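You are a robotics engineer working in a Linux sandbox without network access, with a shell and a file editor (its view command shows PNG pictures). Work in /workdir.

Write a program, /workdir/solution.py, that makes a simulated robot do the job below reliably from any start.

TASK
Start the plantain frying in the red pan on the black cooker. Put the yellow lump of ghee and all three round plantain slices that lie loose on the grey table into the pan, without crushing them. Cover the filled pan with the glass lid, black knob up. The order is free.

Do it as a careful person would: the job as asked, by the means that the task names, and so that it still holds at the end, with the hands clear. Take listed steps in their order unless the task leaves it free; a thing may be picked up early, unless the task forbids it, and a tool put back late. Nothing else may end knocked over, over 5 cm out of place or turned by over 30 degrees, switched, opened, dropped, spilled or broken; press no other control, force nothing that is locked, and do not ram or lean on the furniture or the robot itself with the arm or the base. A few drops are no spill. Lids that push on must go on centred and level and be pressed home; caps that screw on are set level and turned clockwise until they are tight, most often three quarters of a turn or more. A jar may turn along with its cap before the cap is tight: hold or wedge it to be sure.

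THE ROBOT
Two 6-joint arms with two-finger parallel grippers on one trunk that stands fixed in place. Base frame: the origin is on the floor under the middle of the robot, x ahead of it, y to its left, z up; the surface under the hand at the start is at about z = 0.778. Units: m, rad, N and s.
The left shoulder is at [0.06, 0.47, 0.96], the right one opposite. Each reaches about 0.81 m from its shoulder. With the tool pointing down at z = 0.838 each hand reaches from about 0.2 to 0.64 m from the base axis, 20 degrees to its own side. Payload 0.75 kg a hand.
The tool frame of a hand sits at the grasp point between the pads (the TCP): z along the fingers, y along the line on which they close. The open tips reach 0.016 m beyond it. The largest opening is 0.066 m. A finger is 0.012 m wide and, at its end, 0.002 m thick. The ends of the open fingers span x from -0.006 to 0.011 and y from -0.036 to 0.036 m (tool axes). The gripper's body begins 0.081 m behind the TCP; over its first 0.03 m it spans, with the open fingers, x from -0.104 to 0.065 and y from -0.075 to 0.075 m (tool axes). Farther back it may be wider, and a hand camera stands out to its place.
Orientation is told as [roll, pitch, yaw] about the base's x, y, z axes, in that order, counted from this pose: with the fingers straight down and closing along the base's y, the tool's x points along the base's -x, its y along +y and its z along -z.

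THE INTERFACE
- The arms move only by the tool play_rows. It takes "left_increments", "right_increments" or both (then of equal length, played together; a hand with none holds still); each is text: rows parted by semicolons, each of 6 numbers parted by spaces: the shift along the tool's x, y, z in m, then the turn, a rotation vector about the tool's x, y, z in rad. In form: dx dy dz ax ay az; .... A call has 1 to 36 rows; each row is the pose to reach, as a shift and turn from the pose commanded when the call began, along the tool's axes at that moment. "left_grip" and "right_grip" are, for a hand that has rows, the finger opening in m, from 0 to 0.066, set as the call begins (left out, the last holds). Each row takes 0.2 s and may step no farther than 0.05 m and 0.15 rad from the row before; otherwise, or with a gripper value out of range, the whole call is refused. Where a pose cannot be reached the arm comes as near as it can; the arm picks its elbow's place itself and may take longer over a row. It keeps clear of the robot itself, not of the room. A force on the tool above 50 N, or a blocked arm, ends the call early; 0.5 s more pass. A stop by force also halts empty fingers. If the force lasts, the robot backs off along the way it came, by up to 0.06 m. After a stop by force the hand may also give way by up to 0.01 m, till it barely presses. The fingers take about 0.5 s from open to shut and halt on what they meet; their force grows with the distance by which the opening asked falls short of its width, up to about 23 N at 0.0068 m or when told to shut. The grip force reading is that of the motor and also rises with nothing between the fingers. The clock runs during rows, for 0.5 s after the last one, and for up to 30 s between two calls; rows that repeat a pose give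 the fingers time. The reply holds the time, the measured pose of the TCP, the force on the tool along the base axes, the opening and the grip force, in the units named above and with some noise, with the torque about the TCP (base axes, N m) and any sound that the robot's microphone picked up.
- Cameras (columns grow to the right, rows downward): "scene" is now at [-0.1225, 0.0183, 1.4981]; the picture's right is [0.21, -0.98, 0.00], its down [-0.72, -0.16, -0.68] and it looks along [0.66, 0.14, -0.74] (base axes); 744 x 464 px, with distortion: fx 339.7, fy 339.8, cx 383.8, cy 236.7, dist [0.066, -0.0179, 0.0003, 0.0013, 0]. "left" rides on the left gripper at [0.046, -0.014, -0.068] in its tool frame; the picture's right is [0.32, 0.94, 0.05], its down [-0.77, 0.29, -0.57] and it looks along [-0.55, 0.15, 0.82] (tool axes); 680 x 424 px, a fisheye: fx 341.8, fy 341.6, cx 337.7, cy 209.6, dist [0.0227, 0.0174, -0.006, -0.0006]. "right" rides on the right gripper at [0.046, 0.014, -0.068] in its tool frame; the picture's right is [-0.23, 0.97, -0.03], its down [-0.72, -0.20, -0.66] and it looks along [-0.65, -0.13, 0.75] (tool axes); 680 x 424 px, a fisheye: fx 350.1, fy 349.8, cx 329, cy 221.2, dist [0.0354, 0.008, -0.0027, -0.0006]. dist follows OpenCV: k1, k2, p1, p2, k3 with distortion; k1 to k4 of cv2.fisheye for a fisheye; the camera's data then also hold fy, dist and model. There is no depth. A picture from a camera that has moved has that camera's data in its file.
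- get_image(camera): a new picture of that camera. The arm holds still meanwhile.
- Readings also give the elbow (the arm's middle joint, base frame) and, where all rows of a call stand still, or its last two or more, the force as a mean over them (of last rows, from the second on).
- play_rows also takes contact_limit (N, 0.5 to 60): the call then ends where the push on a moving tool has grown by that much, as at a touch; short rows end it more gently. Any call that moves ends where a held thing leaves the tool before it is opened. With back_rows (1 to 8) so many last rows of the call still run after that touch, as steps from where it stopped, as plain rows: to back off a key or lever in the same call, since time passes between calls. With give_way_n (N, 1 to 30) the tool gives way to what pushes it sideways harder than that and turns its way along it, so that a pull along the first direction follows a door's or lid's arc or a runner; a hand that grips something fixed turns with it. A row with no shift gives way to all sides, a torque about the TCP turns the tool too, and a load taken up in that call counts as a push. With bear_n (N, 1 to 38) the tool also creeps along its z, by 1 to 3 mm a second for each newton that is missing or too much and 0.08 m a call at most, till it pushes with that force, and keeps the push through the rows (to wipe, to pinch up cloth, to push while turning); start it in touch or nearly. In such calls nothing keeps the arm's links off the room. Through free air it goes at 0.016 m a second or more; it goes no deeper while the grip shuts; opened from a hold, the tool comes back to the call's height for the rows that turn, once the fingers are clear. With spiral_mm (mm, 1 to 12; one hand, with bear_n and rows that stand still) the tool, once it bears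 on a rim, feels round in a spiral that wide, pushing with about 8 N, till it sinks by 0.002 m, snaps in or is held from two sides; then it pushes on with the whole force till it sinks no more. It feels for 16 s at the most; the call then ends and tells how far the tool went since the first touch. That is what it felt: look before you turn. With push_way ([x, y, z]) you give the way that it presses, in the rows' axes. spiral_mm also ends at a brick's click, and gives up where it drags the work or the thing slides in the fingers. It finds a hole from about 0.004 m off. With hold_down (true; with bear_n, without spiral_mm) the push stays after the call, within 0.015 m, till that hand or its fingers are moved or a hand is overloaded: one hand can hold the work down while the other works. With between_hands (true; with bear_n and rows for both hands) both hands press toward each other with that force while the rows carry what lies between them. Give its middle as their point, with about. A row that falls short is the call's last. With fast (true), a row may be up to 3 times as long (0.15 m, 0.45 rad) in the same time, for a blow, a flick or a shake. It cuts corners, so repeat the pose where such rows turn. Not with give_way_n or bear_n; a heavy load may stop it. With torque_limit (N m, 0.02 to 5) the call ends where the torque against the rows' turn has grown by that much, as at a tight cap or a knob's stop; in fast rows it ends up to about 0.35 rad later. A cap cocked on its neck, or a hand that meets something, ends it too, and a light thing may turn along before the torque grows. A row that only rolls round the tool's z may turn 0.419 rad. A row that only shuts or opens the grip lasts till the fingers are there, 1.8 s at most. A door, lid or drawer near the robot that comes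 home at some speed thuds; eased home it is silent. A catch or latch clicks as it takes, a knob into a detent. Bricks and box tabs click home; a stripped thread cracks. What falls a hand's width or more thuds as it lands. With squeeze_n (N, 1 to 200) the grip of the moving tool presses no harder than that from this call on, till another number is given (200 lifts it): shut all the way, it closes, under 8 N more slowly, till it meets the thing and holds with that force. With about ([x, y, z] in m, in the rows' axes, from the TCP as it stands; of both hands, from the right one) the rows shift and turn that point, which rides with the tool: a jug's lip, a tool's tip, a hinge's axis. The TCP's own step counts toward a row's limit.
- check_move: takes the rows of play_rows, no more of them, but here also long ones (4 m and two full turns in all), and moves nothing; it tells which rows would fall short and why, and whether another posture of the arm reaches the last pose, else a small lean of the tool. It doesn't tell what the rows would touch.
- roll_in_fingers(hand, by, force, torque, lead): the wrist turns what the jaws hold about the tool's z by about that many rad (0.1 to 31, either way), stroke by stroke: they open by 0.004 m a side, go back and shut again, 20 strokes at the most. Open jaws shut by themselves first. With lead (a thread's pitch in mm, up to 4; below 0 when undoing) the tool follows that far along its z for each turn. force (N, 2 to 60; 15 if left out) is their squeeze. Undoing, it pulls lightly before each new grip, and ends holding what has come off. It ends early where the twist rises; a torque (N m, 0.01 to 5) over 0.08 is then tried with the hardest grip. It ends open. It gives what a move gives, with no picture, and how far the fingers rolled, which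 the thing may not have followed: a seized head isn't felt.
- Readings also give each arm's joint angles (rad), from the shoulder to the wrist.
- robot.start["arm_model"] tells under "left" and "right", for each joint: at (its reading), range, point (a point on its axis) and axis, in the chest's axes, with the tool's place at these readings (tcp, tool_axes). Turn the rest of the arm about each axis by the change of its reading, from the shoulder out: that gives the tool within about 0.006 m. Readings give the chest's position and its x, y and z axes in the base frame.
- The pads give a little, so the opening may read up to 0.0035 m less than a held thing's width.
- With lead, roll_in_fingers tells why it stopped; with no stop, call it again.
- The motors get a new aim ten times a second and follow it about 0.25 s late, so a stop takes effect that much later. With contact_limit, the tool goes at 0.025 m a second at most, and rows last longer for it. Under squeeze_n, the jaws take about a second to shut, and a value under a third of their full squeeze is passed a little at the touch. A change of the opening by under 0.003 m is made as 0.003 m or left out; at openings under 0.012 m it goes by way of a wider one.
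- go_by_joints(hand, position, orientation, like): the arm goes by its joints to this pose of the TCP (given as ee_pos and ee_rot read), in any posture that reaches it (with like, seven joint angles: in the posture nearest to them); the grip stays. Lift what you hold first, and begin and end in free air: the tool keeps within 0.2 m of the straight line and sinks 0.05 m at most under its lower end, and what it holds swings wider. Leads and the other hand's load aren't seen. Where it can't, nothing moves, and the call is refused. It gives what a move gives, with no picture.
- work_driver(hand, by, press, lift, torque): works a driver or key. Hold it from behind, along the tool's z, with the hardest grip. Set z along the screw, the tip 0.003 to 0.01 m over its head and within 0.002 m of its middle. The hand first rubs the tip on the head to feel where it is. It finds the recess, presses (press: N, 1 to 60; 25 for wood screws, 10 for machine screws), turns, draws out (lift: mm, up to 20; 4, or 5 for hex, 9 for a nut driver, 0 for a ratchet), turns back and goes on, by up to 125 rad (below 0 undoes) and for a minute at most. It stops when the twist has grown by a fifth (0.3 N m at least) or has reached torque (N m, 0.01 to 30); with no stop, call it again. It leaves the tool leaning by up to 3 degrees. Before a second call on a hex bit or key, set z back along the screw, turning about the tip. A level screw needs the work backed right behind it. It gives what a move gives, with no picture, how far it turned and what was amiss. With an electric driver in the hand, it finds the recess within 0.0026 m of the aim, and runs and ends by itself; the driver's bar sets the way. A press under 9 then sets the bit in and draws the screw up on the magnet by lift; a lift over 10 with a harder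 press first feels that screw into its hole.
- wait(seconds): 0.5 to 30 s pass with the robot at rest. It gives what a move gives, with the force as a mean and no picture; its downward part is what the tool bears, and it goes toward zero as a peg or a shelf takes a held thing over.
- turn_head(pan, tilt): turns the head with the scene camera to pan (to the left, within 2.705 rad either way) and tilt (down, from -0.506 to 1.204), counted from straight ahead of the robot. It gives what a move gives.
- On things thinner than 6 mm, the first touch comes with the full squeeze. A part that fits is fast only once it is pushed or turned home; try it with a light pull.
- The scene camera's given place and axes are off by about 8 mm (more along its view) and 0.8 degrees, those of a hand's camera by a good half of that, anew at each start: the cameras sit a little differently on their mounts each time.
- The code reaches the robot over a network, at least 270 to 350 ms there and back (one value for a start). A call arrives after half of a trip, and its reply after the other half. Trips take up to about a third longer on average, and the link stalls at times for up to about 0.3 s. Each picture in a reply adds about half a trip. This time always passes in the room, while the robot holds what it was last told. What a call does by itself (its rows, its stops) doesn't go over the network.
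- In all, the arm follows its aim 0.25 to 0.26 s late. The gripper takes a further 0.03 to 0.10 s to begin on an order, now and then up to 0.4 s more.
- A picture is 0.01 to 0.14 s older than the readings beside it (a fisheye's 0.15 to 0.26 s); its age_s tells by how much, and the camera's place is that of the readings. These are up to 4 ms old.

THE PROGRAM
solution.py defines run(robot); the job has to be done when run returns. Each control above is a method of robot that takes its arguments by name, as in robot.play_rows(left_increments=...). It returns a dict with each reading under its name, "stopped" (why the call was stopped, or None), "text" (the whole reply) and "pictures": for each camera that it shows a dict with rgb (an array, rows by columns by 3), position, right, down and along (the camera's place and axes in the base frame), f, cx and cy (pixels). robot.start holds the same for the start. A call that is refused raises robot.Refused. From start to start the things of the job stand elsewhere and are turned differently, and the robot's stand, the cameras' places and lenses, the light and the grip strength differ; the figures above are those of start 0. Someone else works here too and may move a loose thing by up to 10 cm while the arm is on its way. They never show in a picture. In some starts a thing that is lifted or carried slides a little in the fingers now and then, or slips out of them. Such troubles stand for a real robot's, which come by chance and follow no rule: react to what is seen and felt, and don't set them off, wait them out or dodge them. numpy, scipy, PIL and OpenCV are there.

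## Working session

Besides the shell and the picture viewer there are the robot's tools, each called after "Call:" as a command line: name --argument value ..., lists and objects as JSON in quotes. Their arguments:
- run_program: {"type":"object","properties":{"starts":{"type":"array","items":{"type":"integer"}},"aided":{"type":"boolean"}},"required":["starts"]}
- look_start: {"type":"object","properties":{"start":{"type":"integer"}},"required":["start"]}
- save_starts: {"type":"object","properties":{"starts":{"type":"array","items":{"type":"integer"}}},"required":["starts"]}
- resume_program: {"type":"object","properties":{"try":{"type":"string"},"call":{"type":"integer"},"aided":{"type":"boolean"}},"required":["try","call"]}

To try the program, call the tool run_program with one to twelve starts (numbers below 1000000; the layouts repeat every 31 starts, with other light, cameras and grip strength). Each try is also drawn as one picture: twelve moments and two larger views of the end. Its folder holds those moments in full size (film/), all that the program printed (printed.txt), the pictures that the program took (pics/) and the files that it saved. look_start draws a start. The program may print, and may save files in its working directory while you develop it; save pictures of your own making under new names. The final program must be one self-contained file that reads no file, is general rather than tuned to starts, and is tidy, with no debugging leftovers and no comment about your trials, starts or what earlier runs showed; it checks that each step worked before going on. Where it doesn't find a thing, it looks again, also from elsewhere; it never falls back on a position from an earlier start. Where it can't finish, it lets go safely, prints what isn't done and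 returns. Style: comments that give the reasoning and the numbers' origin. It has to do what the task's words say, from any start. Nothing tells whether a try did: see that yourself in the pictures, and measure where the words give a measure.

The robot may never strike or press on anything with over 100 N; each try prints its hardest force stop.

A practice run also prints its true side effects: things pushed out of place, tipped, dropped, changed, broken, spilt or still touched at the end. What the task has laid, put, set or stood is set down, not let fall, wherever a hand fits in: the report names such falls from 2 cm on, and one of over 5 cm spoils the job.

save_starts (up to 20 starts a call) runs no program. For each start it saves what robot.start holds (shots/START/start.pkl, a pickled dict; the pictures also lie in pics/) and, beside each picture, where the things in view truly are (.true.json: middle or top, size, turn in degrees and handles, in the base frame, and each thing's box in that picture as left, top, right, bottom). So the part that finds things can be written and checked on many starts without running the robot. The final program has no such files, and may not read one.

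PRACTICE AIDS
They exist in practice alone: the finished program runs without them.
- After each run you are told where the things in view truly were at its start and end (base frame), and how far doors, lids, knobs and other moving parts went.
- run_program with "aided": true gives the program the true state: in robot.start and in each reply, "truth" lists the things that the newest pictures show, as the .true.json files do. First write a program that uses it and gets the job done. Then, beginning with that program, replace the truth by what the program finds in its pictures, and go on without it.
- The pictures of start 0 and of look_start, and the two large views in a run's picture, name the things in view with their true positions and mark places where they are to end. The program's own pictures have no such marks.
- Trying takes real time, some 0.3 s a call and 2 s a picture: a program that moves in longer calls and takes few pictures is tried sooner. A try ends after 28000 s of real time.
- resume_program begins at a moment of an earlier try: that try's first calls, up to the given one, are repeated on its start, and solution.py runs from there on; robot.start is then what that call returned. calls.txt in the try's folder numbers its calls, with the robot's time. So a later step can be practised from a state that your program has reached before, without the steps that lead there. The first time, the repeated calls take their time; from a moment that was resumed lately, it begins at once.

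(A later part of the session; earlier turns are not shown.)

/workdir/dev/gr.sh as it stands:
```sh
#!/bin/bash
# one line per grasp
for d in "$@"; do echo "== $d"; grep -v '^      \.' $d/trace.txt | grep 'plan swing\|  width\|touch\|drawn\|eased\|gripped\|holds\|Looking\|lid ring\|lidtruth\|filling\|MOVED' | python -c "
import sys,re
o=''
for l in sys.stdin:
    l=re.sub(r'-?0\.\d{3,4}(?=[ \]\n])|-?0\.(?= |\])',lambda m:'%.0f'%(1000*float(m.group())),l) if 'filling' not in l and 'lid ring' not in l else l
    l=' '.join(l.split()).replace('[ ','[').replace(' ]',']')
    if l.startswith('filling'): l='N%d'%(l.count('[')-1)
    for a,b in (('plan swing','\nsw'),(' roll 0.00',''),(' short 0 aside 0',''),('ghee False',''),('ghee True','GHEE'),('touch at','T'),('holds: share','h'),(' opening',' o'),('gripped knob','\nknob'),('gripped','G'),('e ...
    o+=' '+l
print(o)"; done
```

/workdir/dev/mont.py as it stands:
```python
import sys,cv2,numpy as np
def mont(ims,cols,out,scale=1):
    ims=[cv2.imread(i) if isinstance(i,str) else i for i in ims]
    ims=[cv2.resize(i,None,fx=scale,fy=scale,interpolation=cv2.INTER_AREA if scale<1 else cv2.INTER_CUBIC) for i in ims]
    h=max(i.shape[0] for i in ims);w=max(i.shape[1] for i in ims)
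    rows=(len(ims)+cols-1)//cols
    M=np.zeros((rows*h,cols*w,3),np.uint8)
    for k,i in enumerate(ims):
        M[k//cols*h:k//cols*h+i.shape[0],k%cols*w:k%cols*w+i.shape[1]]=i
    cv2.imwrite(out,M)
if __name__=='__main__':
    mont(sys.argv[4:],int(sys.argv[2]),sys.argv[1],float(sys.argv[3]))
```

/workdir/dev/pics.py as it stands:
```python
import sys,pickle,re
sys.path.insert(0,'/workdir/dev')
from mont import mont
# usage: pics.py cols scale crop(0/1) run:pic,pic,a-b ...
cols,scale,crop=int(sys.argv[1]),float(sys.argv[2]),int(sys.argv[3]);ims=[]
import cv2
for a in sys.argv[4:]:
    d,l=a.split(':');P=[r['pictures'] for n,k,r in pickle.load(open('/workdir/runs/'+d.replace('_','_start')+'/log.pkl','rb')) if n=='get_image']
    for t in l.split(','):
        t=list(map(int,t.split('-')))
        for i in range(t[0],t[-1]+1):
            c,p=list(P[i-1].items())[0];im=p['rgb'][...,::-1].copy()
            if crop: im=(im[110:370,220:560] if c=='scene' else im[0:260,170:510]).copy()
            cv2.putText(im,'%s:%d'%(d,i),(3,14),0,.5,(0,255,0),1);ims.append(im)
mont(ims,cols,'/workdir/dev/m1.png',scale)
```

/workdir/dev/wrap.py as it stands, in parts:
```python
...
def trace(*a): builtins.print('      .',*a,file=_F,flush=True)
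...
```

Call:
run_program --starts '[45,47,14,16,10,12]' --aided true

```text
start 45: the program ran to its end; ended at 406 s after 252 calls; force stops 0; side effects: none; picture: runs/019_start45/film.png
truly, at the start (base frame, m): ghee lump middle [0.713, -0.159, 0.789]; red kadai pan middle [0.49, -0.024, 0.886], turned -107.0 degrees; plantain slice middle [0.72, -0.239, 0.785]; plantain slice middle [0.703, -0.311, 0.787]; plantain slice middle [0.773, -0.193, 0.786]; glass pan lid middle [0.488, 0.45, 0.811], turned -54.0 degrees; lock key middle [0.39, -0.182, 0.839], slid to -0.0 (shut 0.0, open 0.001); timer key middle [0.415, -0.18, 0.839], slid to -0.0 (shut 0.0, open 0.001); down key middle [0.437, -0.178, 0.839], slid to -0.0 (shut 0.0, open 0.001); up key middle [0.551, -0.169, 0.839], slid to -0.0 (shut 0.0, open 0.001); induction cooker middle [0.477, -0.019, 0.81], turned 5.0 degrees
truly, at the end (base frame, m): ghee lump middle [0.729, -0.193, 0.79]; red kadai pan middle [0.49, -0.024, 0.886], turned -107.0 degrees; plantain slice middle [0.467, 0.007, 0.849]; plantain slice middle [0.528, -0.001, 0.851]; plantain slice middle [0.483, -0.067, 0.85]; glass pan lid middle [0.488, 0.45, 0.811], turned -54.0 degrees; socket switch middle [0.389, 0.792, 0.97], turned to 8.0 degrees (shut -8.0, open 8.0); induction cooker cord middle [0.497, 0.44, 0.805]; induction cooker plug middle [0.463, 0.796, 0.97], turned 5.0 degrees
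truly, parts that move: lock key slides from 0 (shut) to 1 (open) mm: -0 at the start, -0 to -0 on the way, -0 at the end; timer key slides from 0 (shut) to 1 (open) mm: -0 at the start, -0 to -0 on the way, -0 at the end; down key slides from 0 (shut) to 1 (open) mm: -0 at the start, -0 to -0 on the way, -0 at the end; up key slides from 0 (shut) to 1 (open) mm: -0 at the start, -0 to -0 on the way, -0 at the end; socket switch turns from -8 (shut) to 8 (open) degrees: 8 at the start, 8 to 8 on the way, 8 at the end; menu key slides from 0 (shut) to 1 (open) mm: -0 at the start, -0 to -0 on the way, -0 at the end; power key slides from 0 (shut) to 1 (open) mm: -0 at the start, -0 to -0 on the way, -0 at the end
Looking again: a piece of food is no longer where it was.
Looking again: a piece of food is no longer where it was.
Looking again: a piece of food is no longer where it was.
Looking again: a piece of food is no longer where it was.
Looking again: a piece of food is no longer where it was.
Missing 1

start 47: the program ran to its end; ended at 346 s after 228 calls; force stops 0; side effects: none; picture: runs/019_start47/film.png
truly, at the start (base frame, m): ghee lump middle [0.656, -0.071, 0.782]; red kadai pan middle [0.427, 0.022, 0.879], turned -144.0 degrees; plantain slice middle [0.665, -0.15, 0.778]; plantain slice middle [0.649, -0.223, 0.78]; plantain slice middle [0.717, -0.103, 0.778]; glass pan lid middle [0.435, 0.533, 0.804], turned 174.0 degrees; lock key middle [0.334, -0.099, 0.832], slid to -0.0 (shut 0.0, open 0.001); timer key middle [0.358, -0.097, 0.832], slid to -0.0 (shut 0.0, open 0.001); down key middle [0.381, -0.094, 0.832], slid to -0.0 (shut 0.0, open 0.001); induction cooker middle [0.419, 0.066, 0.803], turned 6.0 degrees
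truly, at the end (base frame, m): ghee lump middle [0.378, -0.007, 0.845]; red kadai pan middle [0.427, 0.022, 0.879], turned -144.0 degrees; plantain slice middle [0.399, 0.053, 0.842]; plantain slice middle [0.462, 0.045, 0.844]; plantain slice middle [0.439, -0.019, 0.842]; glass pan lid middle [0.435, 0.533, 0.804], turned 174.0 degrees; induction cooker cord middle [0.438, 0.521, 0.801]
truly, parts that move: lock key slides from 0 (shut) to 1 (open) mm: -0 at the start, -0 to -0 on the way, -0 at the end; timer key slides from 0 (shut) to 1 (open) mm: -0 at the start, -0 to -0 on the way, -0 at the end; down key slides from 0 (shut) to 1 (open) mm: -0 at the start, -0 to -0 on the way, -0 at the end; up key slides from 0 (shut) to 1 (open) mm: -0 at the start, -0 to -0 on the way, -0 at the end; menu key slides from 0 (shut) to 1 (open) mm: -0 at the start, -0 to -0 on the way, -0 at the end; power key slides from 0 (shut) to 1 (open) mm: -0 at the start, -0 to -0 on the way, -0 at the end
Looking again: the fingers missed a piece of food.
Missing 0

start 14: the program ran to its end; ended at 405 s after 265 calls; force stops 0; side effects: none; picture: runs/019_start14/film.png
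truly, at the start (base frame, m): ghee lump middle [0.713, -0.159, 0.789]; red kadai pan middle [0.49, -0.024, 0.886], turned -107.0 degrees; plantain slice middle [0.72, -0.239, 0.785]; plantain slice middle [0.703, -0.311, 0.787]; plantain slice middle [0.773, -0.193, 0.786]; glass pan lid middle [0.488, 0.45, 0.811], turned -54.0 degrees; lock key middle [0.39, -0.182, 0.839], slid to -0.0 (shut 0.0, open 0.001); timer key middle [0.415, -0.18, 0.839], slid to -0.0 (shut 0.0, open 0.001); down key middle [0.437, -0.178, 0.839], slid to -0.0 (shut 0.0, open 0.001); induction cooker middle [0.477, -0.019, 0.81], turned 5.0 degrees
truly, at the end (base frame, m): ghee lump middle [0.669, -0.367, 0.797]; red kadai pan middle [0.49, -0.024, 0.886], turned -107.0 degrees; plantain slice middle [0.468, 0.009, 0.849]; plantain slice middle [0.525, -0.004, 0.851]; plantain slice middle [0.505, -0.064, 0.85]; glass pan lid middle [0.488, 0.45, 0.811], turned -54.0 degrees; socket switch middle [0.389, 0.792, 0.97], turned to 8.0 degrees (shut -8.0, open 8.0); induction cooker cord middle [0.497, 0.44, 0.805]; induction cooker plug middle [0.463, 0.796, 0.97], turned 5.0 degrees
truly, parts that move: lock key slides from 0 (shut) to 1 (open) mm: -0 at the start, -0 to -0 on the way, -0 at the end; timer key slides from 0 (shut) to 1 (open) mm: -0 at the start, -0 to -0 on the way, -0 at the end; down key slides from 0 (shut) to 1 (open) mm: -0 at the start, -0 to -0 on the way, -0 at the end; socket switch turns from -8 (shut) to 8 (open) degrees: 8 at the start, 8 to 8 on the way, 8 at the end; up key slides from 0 (shut) to 1 (open) mm: -0 at the start, -0 to -0 on the way, -0 at the end; menu key slides from 0 (shut) to 1 (open) mm: -0 at the start, -0 to -0 on the way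, -0 at the end; power key slides from 0 (shut) to 1 (open) mm: -0 at the start, -0 to -0 on the way, -0 at the end
Looking again: the right arm halted: stopped in row 1 (right hand): the held thing left the tool; the commanded pose is now the measured one.
Looking again: the fingers missed a piece of food.
Looking again: no more food is seen.
Looking again: no more food is seen.
Missing 1

start 16: the program ran to its end; ended at 324 s after 209 calls; force stops 0; side effects: none; picture: runs/019_start16/film.png
truly, at the start (base frame, m): ghee lump middle [0.656, -0.071, 0.782]; red kadai pan middle [0.427, 0.022, 0.879], turned -144.0 degrees; plantain slice middle [0.665, -0.15, 0.778]; plantain slice middle [0.649, -0.223, 0.78]; plantain slice middle [0.717, -0.103, 0.778]; glass pan lid middle [0.435, 0.533, 0.804], turned 174.0 degrees; lock key middle [0.334, -0.099, 0.832], slid to -0.0 (shut 0.0, open 0.001); timer key middle [0.358, -0.097, 0.832], slid to -0.0 (shut 0.0, open 0.001); down key middle [0.381, -0.094, 0.832], slid to -0.0 (shut 0.0, open 0.001); induction cooker middle [0.419, 0.066, 0.803], turned 6.0 degrees
truly, at the end (base frame, m): ghee lump middle [0.38, -0.012, 0.844]; red kadai pan middle [0.427, 0.022, 0.879], turned -144.0 degrees; plantain slice middle [0.401, 0.053, 0.842]; plantain slice middle [0.461, 0.045, 0.844]; plantain slice middle [0.439, -0.02, 0.842]; glass pan lid middle [0.435, 0.533, 0.804], turned 174.0 degrees; induction cooker cord middle [0.438, 0.521, 0.801]
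truly, parts that move: lock key slides from 0 (shut) to 1 (open) mm: -0 at the start, -0 to -0 on the way, -0 at the end; timer key slides from 0 (shut) to 1 (open) mm: -0 at the start, -0 to -0 on the way, -0 at the end; down key slides from 0 (shut) to 1 (open) mm: -0 at the start, -0 to -0 on the way, -0 at the end; up key slides from 0 (shut) to 1 (open) mm: -0 at the start, -0 to -0 on the way, -0 at the end; menu key slides from 0 (shut) to 1 (open) mm: -0 at the start, -0 to -0 on the way, -0 at the end; power key slides from 0 (shut) to 1 (open) mm: -0 at the start, -0 to -0 on the way, -0 at the end
Missing 0

start 10: the program ran to its end; ended at 330 s after 215 calls; force stops 0; side effects: none; picture: runs/019_start10/film.png
truly, at the start (base frame, m): ghee lump middle [0.603, -0.141, 0.785]; red kadai pan middle [0.359, 0.03, 0.882], turned 3.0 degrees; plantain slice middle [0.606, -0.221, 0.781]; plantain slice middle [0.586, -0.292, 0.783]; plantain slice middle [0.661, -0.177, 0.781]; glass pan lid middle [0.372, 0.455, 0.807], turned 138.0 degrees; lock key middle [0.279, -0.147, 0.835], slid to -0.0 (shut 0.0, open 0.001); timer key middle [0.304, -0.146, 0.835], slid to -0.0 (shut 0.0, open 0.001); down key middle [0.327, -0.145, 0.835], slid to -0.0 (shut 0.0, open 0.001); induction cooker middle [0.375, 0.012, 0.806], turned 2.0 degrees; up key middle [0.441, -0.142, 0.835], slid to -0.0 (shut 0.0, open 0.001); menu key middle [0.465, -0.141, 0.835], slid to -0.0 (shut 0.0, open 0.001); power key middle [0.491, -0.14, 0.835], slid to -0.0 (shut 0.0, open 0.001); induction cooker cord middle [0.403, 0.477, 0.797]
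truly, at the end (base frame, m): ghee lump middle [0.396, 0.062, -80.158]; red kadai pan middle [0.359, 0.03, 0.882], turned 3.0 degrees; plantain slice middle [0.394, 0.005, 0.846]; plantain slice middle [0.333, -0.013, 0.848]; plantain slice middle [0.322, 0.047, 0.847]; glass pan lid middle [0.372, 0.455, 0.807], turned 138.0 degrees; induction cooker cord middle [0.403, 0.477, 0.797]
truly, parts that move: lock key slides from 0 (shut) to 1 (open) mm: -0 at the start, -0 to -0 on the way, -0 at the end; timer key slides from 0 (shut) to 1 (open) mm: -0 at the start, -0 to -0 on the way, -0 at the end; down key slides from 0 (shut) to 1 (open) mm: -0 at the start, -0 to -0 on the way, -0 at the end; up key slides from 0 (shut) to 1 (open) mm: -0 at the start, -0 to -0 on the way, -0 at the end; menu key slides from 0 (shut) to 1 (open) mm: -0 at the start, -0 to -0 on the way, -0 at the end; power key slides from 0 (shut) to 1 (open) mm: -0 at the start, -0 to -0 on the way, -0 at the end
Squeezed 200 0.0192 22.2
Squeezed 200 0.0122 19.6
Squeezed 200 0.0 1.5
Looking again: the right arm halted: stopped in row 6 (right hand): the held thing left the tool; the commanded pose is now the measured one.
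Looking again: a piece of food has slipped away.
Squeezed 200 0.0157 16.2
Squeezed 200 0.0021 26.0
Missing 0

start 12: the program ran to its end; ended at 282 s after 169 calls; force stops 0; side effects: none; picture: runs/019_start12/film.png
truly, at the start (base frame, m): ghee lump middle [0.649, -0.175, 0.785]; red kadai pan middle [0.407, -0.015, 0.882], turned 97.0 degrees; plantain slice middle [0.653, -0.255, 0.782]; plantain slice middle [0.634, -0.327, 0.783]; plantain slice middle [0.708, -0.21, 0.782]; glass pan lid middle [0.473, 0.448, 0.807], turned -6.0 degrees; lock key middle [0.325, -0.186, 0.836], slid to -0.0 (shut 0.0, open 0.001); timer key middle [0.35, -0.185, 0.836], slid to -0.0 (shut 0.0, open 0.001); down key middle [0.373, -0.184, 0.836], slid to -0.0 (shut 0.0, open 0.001); up key middle [0.487, -0.179, 0.836], slid to -0.0 (shut 0.0, open 0.001); menu key middle [0.511, -0.178, 0.836], slid to -0.0 (shut 0.0, open 0.001); induction cooker middle [0.419, -0.026, 0.806], turned 3.0 degrees; power key middle [0.537, -0.177, 0.836], slid to -0.0 (shut 0.0, open 0.001)
truly, at the end (base frame, m): ghee lump middle [0.379, -0.024, -80.156]; red kadai pan middle [0.407, -0.015, 0.882], turned 97.0 degrees; plantain slice middle [0.386, 0.027, 0.846]; plantain slice middle [0.402, -0.062, 0.847]; plantain slice middle [0.445, -0.015, 0.846]; glass pan lid middle [0.473, 0.448, 0.807], turned -6.0 degrees; socket switch middle [0.359, 0.787, 0.966], turned to 8.0 degrees (shut -8.0, open 8.0); induction cooker cord middle [0.47, 0.426, 0.807]; induction cooker plug middle [0.433, 0.789, 0.966], turned 3.0 degrees
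truly, parts that move: lock key slides from 0 (shut) to 1 (open) mm: -0 at the start, -0 to -0 on the way, -0 at the end; timer key slides from 0 (shut) to 1 (open) mm: -0 at the start, -0 to -0 on the way, -0 at the end; down key slides from 0 (shut) to 1 (open) mm: -0 at the start, -0 to -0 on the way, -0 at the end; up key slides from 0 (shut) to 1 (open) mm: -0 at the start, -0 to -0 on the way, -0 at the end; menu key slides from 0 (shut) to 1 (open) mm: -0 at the start, -0 to -0 on the way, -0 at the end; power key slides from 0 (shut) to 1 (open) mm: -0 at the start, -0 to -0 on the way, -0 at the end; socket switch turns from -8 (shut) to 8 (open) degrees: 8 at the start, 8 to 8 on the way, 8 at the end
Squeezed 6 0.0325 5.0
Squeezed 6 0.0295 4.7
Squeezed 6 0.0313 3.9
Squeezed 6 0.0119 4.1
Missing 0
```

```bash
cd /workdir; python - <<'E'
import pickle,re,cv2,numpy as np
ims=[]
for s in ('019_start10','019_start12','019_start47','019_start16','019_start45','017_start12'):
    L=pickle.load(open(f'runs/{s}/log.pkl','rb'));T=open(f'runs/{s}/trace.txt').read().split('\n');call=None
    for l in T:
        m=re.search(r'pic \d+ call (\d+)',l)
        if m: c=int(m.group(1))
        if 'filling' in l and l.count('[')==4: call=c
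    im=L[call][2]['pictures']['right']['rgb'][...,::-1]
    t=[t for t in L[call][2]['truth'] if t['name']=='plantain slice'];b=np.array([x['box'] for x in t]);cx=int((b[:,0].min()+b[:,2].max())/2);cy=max(int((b[:,1].min()+b[:,3].max())/2),90)
    ims.append(cv2.putText(cv2.resize(im[cy-90:cy+90,cx-100:cx+100],None,fx=2.2,fy=2.2,interpolation=cv2.INTER_CUBIC),s,(5,15),0,.5,(0,255,0)))
cv2.imwrite('dev/m1.png',np.vstack([np.hstack(ims[:3]),np.hstack(ims[3:])]))
E
dev/gr.sh runs/019_start{45,47,14,16} | sed 's/Looking again: the right arm halted: stopped in row . (right hand): the held thing left the tool; the commanded pose is now the measured one./LEFT/g; s/Looking again: a piece of food is no longer where it was./GONE/' | awk '/^==/{n=0} {n++} n==1||n>4' | cut -c1-240 | uniq
```

```text
== runs/019_start45
sw -0.13 lean 0.95 short 0 aside -33 w 37 w 36  drawn from [-0 -1 4] b 5.0 drawn [-30 -24 -2] b -0.8 N2 
sw 0.32 lean 0.90 w 37 w 37  T [-0 1 0] b 6.5 E [-0 1 2] b 0.9 h 0.86 o 66 G [1 0 2] o 31 b 0.9 h 0.86 o 31 h 0.78 o 31 N3 
sw 0.50 lean 0.98 short 10 aside -33 w 45 w 45 GHEE drawn from [-0 -1 -0] b 5.5 drawn [15 -35 -2] b 3.8 N3 
sw 0.50 lean 0.90 short 2 aside 0 w 46 GONE N3 
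sw 0.50 lean 0.90 short 2 aside 0 w 47 GONE N3 
sw 0.50 lean 0.90 short 2 aside 0 w 46 GONE N3 
sw 0.50 lean 0.90 short 2 aside 0 w 47 GONE N3 
sw 0.50 lean 0.90 short 2 aside 0 w 46 GONE
== runs/019_start47
sw -0.09 lean 0.90 short 4 aside -33 w 38 w 38  drawn from [0 0 5] b 5.2 drawn [-27 -28 -1] b -0.0 N2 
sw 0.23 lean 0.83 w 38 w 37  T [-1 1 1] b 4.8 E [-1 2 1] b -0.4 h 0.98 o 66 G [0 -0 0] o 31 b 0.3 h 0.96 o 31 h 0.96 o 31 N3 
sw 0.41 lean 0.93 short 6 aside -33 w 45 w 45 GHEE drawn from [-0 0 6] b 4.5 drawn [23 -37 -1] b 3.5 N3 
sw 0.45 lean 0.85 short 2 aside 0 w 52 w 52 GHEE T [1 1 0] b 4.7 E [2 2 1] b -1.9 h 1.00 o 66 G [2 2 1] o 42 b -2.1 h 0.22 o 45 Looking again: the fingers missed a piece of food. N3 
sw 0.50 lean 0.88 short 8 aside -7 w 48 w 48 GHEE T [-0 0 0] b 5.8 E [2 1 2] b 0.1 h 1.00 o 66 G [0 1 2] o 39 b 0.1 h 0.86 o 39 h 0.96 o 39 N4
== runs/019_start14
sw -0.13 lean 0.93 short 0 aside -33 w 37 w 36  drawn from [0 -1 3] b 5.4 drawn [-31 -26 -1] b -0.6 N2 
sw 0.32 lean 0.88 short 2 aside 0 w 38 w 37  T [-0 -1 0] b 5.3 E [-0 -1 0] b -0.1 h 0.92 o 66 G [1 -1 1] o 33 b 0.7 LEFT h 0.94 o 30 h 0.80 o 30 N3 
sw 0.50 lean 0.95 short 8 aside -33 w 45 w 45 GHEE drawn from [-0 0 6] b 5.3 drawn [15 -37 -2] b 4.4 N3 
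sw 0.54 lean 0.90 short 6 aside -4 w 41 w 47 GHEE T [4 -0 -1] b 5.3 T [2 -1 0] b 5.7 E [3 -0 2] b -0.2 h 1.00 o 66 G [3 -1 3] o 38 b 0.7 h 0.33 o 38 Looking again: the fingers missed a piece of food. N6 Looking again: no more food is seen. 
== runs/019_start16
sw -0.09 lean 0.95 short 2 aside -33 w 37 w 37  drawn from [1 -0 4] b 5.1 drawn [-27 -29 -1] b -0.5 N2 
sw 0.23 lean 0.88 w 37 w 38  T [2 1 1] b 5.1 E [3 1 1] b 0.7 h 0.90 o 66 G [4 1 2] o 31 b 0.7 h 0.84 o 31 h 0.80 o 31 N3 
sw 0.41 lean 0.98 short 6 aside -33 w 45 w 46 GHEE drawn from [1 0 4] b 4.9 drawn [22 -38 -2] b 4.4 N3 
sw 0.45 lean 0.88 w 48 w 50 GHEE T [0 0 0] b 4.8 E [0 1 0] b -0.6 h 1.00 o 66 G [1 1 0] o 60 b 0.2 G [1 1 0] o 41 b -1.3 h 0.92 o 40 h 0.88 o 40 N4Traceback (most recent call last):
  File "<stdin>", line 10, in <module>
KeyError: 'box'
```

View /workdir/dev/m1.png

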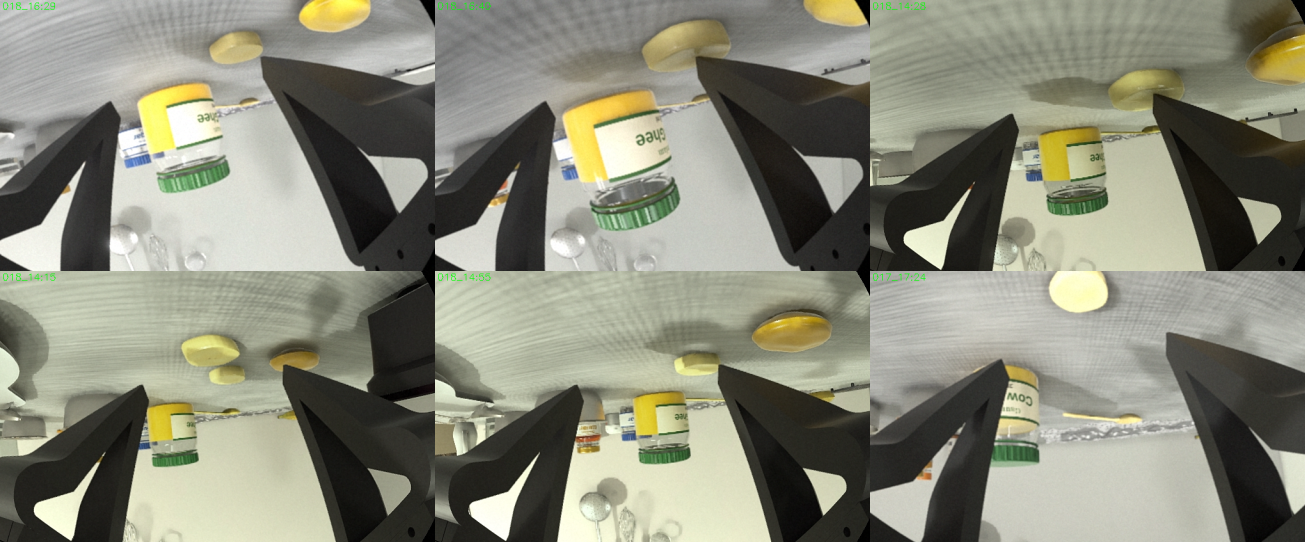

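```bash
cd /workdir && cat > dev/pan.py <<'E'
import pickle,re,cv2,numpy as np,sys
ims=[]
for s in sys.argv[1:]:
    s=s.replace('_','_start');L=pickle.load(open(f'runs/{s}/log.pkl','rb'));T=open(f'runs/{s}/trace.txt').read().split('\n');call=None
    for l in T:
        m=re.search(r'pic \d+ call (\d+)',l)
        if m: c=int(m.group(1))
        if 'filling' in l and l.count('[')==4: call=c
    p=L[call][2]['pictures']['right'];im=p['rgb'][...,::-1]
    c=np.array([t['centre'] for t in L[call][2]['truth'] if t['name']=='red kadai pan'][0])-[0,0,.035]-p['position'];x,y,z=(c@p[k] for k in('right','down','along'));r=np.hypot(x,y);k=np.arctan2(r,z)/r*p['f']
    cx,cy=int(p['cx']+k*x),max(int(p['cy']+k*y),80)
    ims.append(cv2.putText(cv2.resize(im[cy-80:cy+80,cx-100:cx+100],None,fx=2.2,fy=2.2,interpolation=cv2.INTER_CUBIC),s,(5,15),0,.5,(0,255,0)))
cv2.imwrite('dev/m2.png',np.vstack([np.hstack(ims[i:i+3]) for i in range(0,len(ims),3)]))
E
python dev/pan.py 019_10 019_12 019_47 019_16 019_45 017_12 && echo ok; grep -v '^      \.' runs/019_start14/trace.txt | grep -A9 'holds: share 0.33' | cut -c1-150; grep -v '^      \.' runs/019_start14/trace.txt | grep -B1 'holds: share 0.33' | head -1;  grep -v '^      \.' runs/019_start47/trace.txt | grep -B1 'holds: share 0.22' | head -1; grep -v '^      \.' runs/019_start45/trace.txt | grep -B2 'no longer' | head -2
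```

```text
ok
  holds: share 0.33 opening 0.0380
Looking again: the fingers missed a piece of food.
  [pic 47 call 210 scene]
  rim scene 120 [0.0002 0.     0.    ] 0.1179
  [pic 48 call 213 right]
  rim right 66 [-0.0004  0.0003  0.    ] 0.1180
  filling [[0.072, -0.034], [0.038, 0.024], [-0.021, 0.035], [0.016, -0.039], [0.091, 0.0], [0.063, -0.07]]
  [pic 49 call 216 right]
  [pic 50 call 220 right]
  [pic 51 call 224 right]
  [pic 46 call 204 right]
  [pic 46 call 174 right]
  close look lean 0.65 distance 0.16
  [pic 43 call 173 right]
```

View /workdir/dev/m2.png

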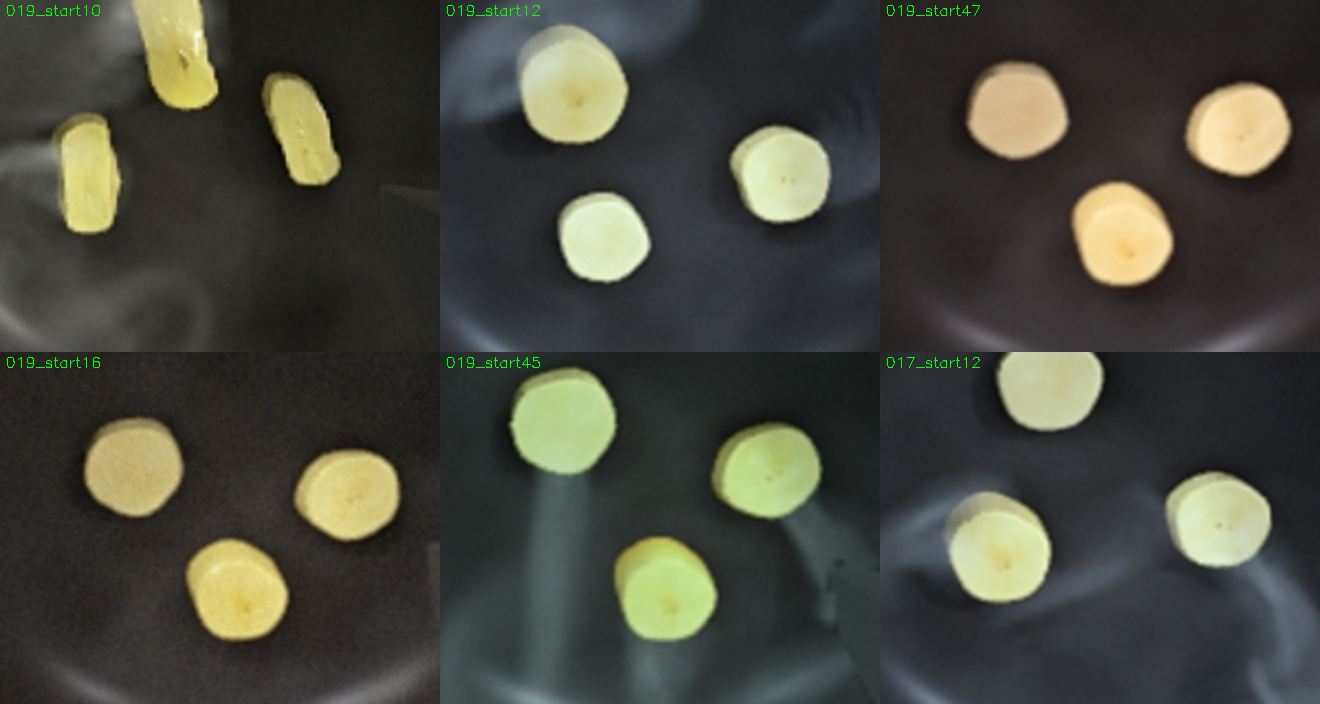

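```bash
cd /workdir && python dev/pics.py 3 0.64 0 019_14:38,45,46,48 019_47:46 019_45:43 && echo ok
```

```text
ok
```

View /workdir/dev/m1.png

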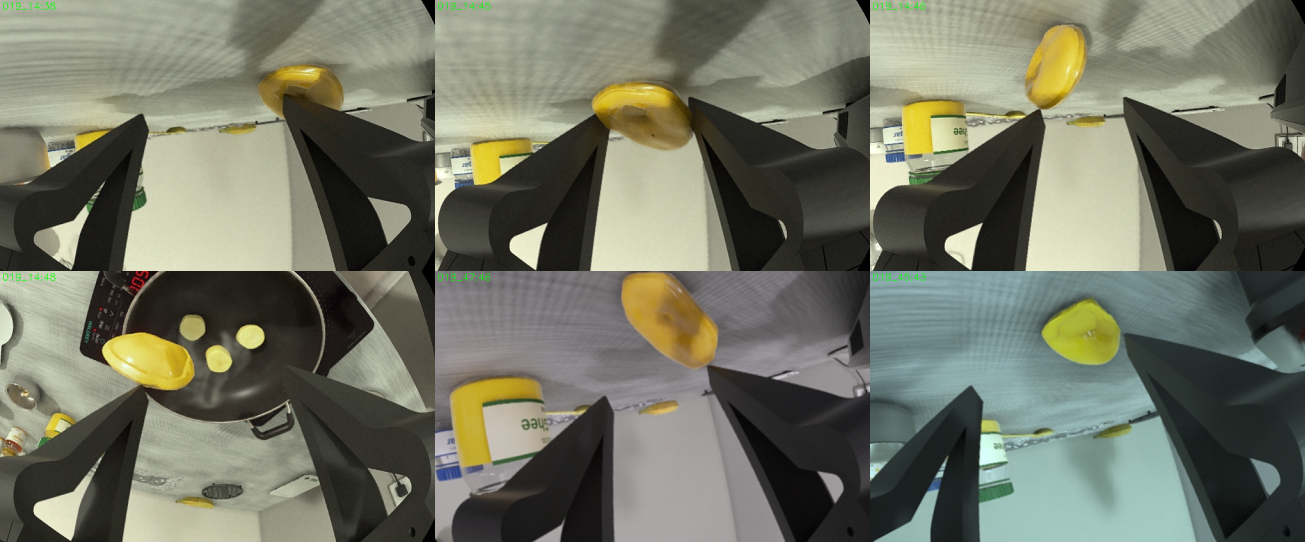

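```bash
cd /workdir; grep -B1 '  drawn \[' runs/017_start47/trace.txt | grep cmd | head -4| cut -c8-170; for s in 45 47 14 16; do grep -A3 -B1 'drawn from' runs/019_start$s/trace.txt | grep cmd | head -2 | cut -c8-170;  grep -A2 '  drawn \[' runs/019_start$s/trace.txt | grep cmd | head -1 | cut -c8-170; echo; done; grep -v '^      \.' runs/015_start6/trace.txt | grep -B16 -A9 'slipped' | grep -v 'report\|rim\|easiest' | cut -c1-130
```

```text
 154.9 r 12 cmd [ 0.6898 -0.163   0.8177] err [ -4.3  -0.9 -20. ] [-0.8  1.7  0.1] b -4.1 w 0.0299 0.1 q [0.443, 0.998, 0.0, 1.052, 0.161, 0.274, -0.003] None
 202.6 r 12 cmd [ 0.6919 -0.1631  0.823 ] err [ -7.2   1.4 -30.6] [-1.3  2.1  0.5] b -3.4 w 0.0299 0.0 q [0.443, 1.009, 0.0, 1.056, 0.206, 0.257, -0.045] None
 253.1 r 12 cmd [ 0.693  -0.1601  0.8228] err [ -8.2   3.7 -30.2] [-0.8  2.1  0.7] b -2.7 w 0.0296 0.1 q [0.45, 1.016, 0.0, 1.047, 0.213, 0.248, -0.051] None
 304.6 r 12 cmd [ 0.6943 -0.1579  0.8191] err [ -6.5   4.4 -26.6] [-0.6  1.9  0.7] b -2.6 w 0.0303 0.1 q [0.45, 1.026, 0.0, 1.04, 0.253, 0.22, -0.087] None
 140.2 r 1 cmd [ 0.7711 -0.2182  0.8162] err [-1.9 -0.5 -4.9] [0.  0.6 0.1] b 5.0 w 0.0661 0.0 q [0.367, 1.201, 0.0, 0.679, -0.333, 0.298, 0.407] None
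 143.5 r 10 cmd [ 0.7434 -0.2482  0.8267] err [ -2.6   5.2 -16.7] [ 0.8  0.9 -0.4] b -0.8 w 0.0661 0.1 q [0.34, 1.038, 0.0, 0.979, -0.328, 0.216, 0.412] None
 146.3 r 7 cmd [ 0.7539 -0.2446  0.9175] err [ -4.9  -2.1 -43.7] [-1.3  3.5  0. ] b -4.3 w 0.0661 0.0 q [0.333, 0.937, 0.0, 1.0, -0.319, 0.225, 0.379] None

 132.6 r 1 cmd [ 0.7268 -0.1467  0.8028] err [-2.8  0.6 -4.7] [-0.4  0.8  0.1] b 5.2 w 0.066 0.1 q [0.463, 1.178, 0.0, 0.712, -0.096, 0.37, 0.106] None
 135.9 r 10 cmd [ 0.7012 -0.1796  0.8134] err [ -3.6   4.7 -16. ] [ 0.3  1.1 -0.2] b -0.0 w 0.066 0.0 q [0.438, 1.012, 0.0, 1.052, -0.066, 0.209, 0.08] None
 138.6 r 7 cmd [ 0.713  -0.1742  0.9044] err [ -7.5  -1.5 -42.2] [-1.5  3.4  0.1] b -4.7 w 0.066 0.3 q [0.431, 0.904, 0.0, 1.077, -0.056, 0.216, 0.054] None

 141.4 r 1 cmd [ 0.7703 -0.2182  0.812 ] err [-1.4 -0.7 -1.2] [ 0.3  0.5 -0.4] b 5.4 w 0.0658 0.5 q [0.367, 1.21, 0.0, 0.648, -0.304, 0.342, 0.386] None
 144.7 r 10 cmd [ 0.7427 -0.2482  0.826 ] err [ -3.9   4.1 -16.2] [ 0.7  0.9 -0.2] b -0.6 w 0.066 0.2 q [0.34, 1.03, 0.0, 0.997, -0.337, 0.213, 0.426] None
 147.5 r 7 cmd [ 0.7532 -0.2446  0.9168] err [ -6.1  -0.6 -49.1] [-1.3  3.9 -0.1] b -5.0 w 0.0658 0.1 q [0.337, 0.944, 0.0, 0.998, -0.344, 0.232, 0.417] None

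 147.3 r 1 cmd [ 0.7275 -0.1451  0.7956] err [ 0.2 -1.6  1. ] [ 0.4  0.1 -0.4] b 5.1 w 0.0659 0.2 q [0.461, 1.176, 0.0, 0.759, -0.148, 0.264, 0.173] None
 150.7 r 10 cmd [ 0.705  -0.1793  0.8125] err [ -4.    4.1 -15.9] [ 0.5  1.1 -0.1] b -0.5 w 0.0659 0.0 q [0.433, 1.023, 0.0, 1.04, -0.045, 0.195, 0.07] None
 153.4 r 7 cmd [ 0.7168 -0.1739  0.9034] err [ -6.8  -3.8 -43.8] [-1.8  3.6 -0.3] b -4.4 w 0.0659 0.0 q [0.428, 0.92, 0.0, 1.059, -0.077, 0.211, 0.084] None

  [pic 32 call 142 right]
  holds: share 0.98 opening 0.0660
  gripped [0.005  0.0026 0.0081] opening 0.0361 b 1.7
  [pic 33 call 144 right]
  [pic 34 call 146 right]
  holds: share 0.76 opening 0.0354
  lay at [-0.044  0.     0.   ] swing 0.20 lean 0.25 tilt 0.54
  [pic 35 call 150 scene]
  [pic 36 call 151 right]
  holds: share 0.12 opening 0.0354
  release at [ 0.0003 -0.0023  0.0284] b 0.7
  [pic 37 call 158 right]
  filling [[0.043, 0.001], [-0.001, 0.045], [-0.026, -0.044]]
Looking again: a piece of food has slipped away.
  [pic 38 call 161 scene]
  [pic 39 call 164 right]
  filling [[0.041, -0.002], [-0.001, 0.045], [-0.025, -0.043]]
  [pic 40 call 167 right]
  new food right table [ 0.6932 -0.1974  0.7819] 42/54 y0.69
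  [pic 41 call 170 right]
  food shift [-0.5479 -0.2828 -0.539 ] matched 1 of 1
```

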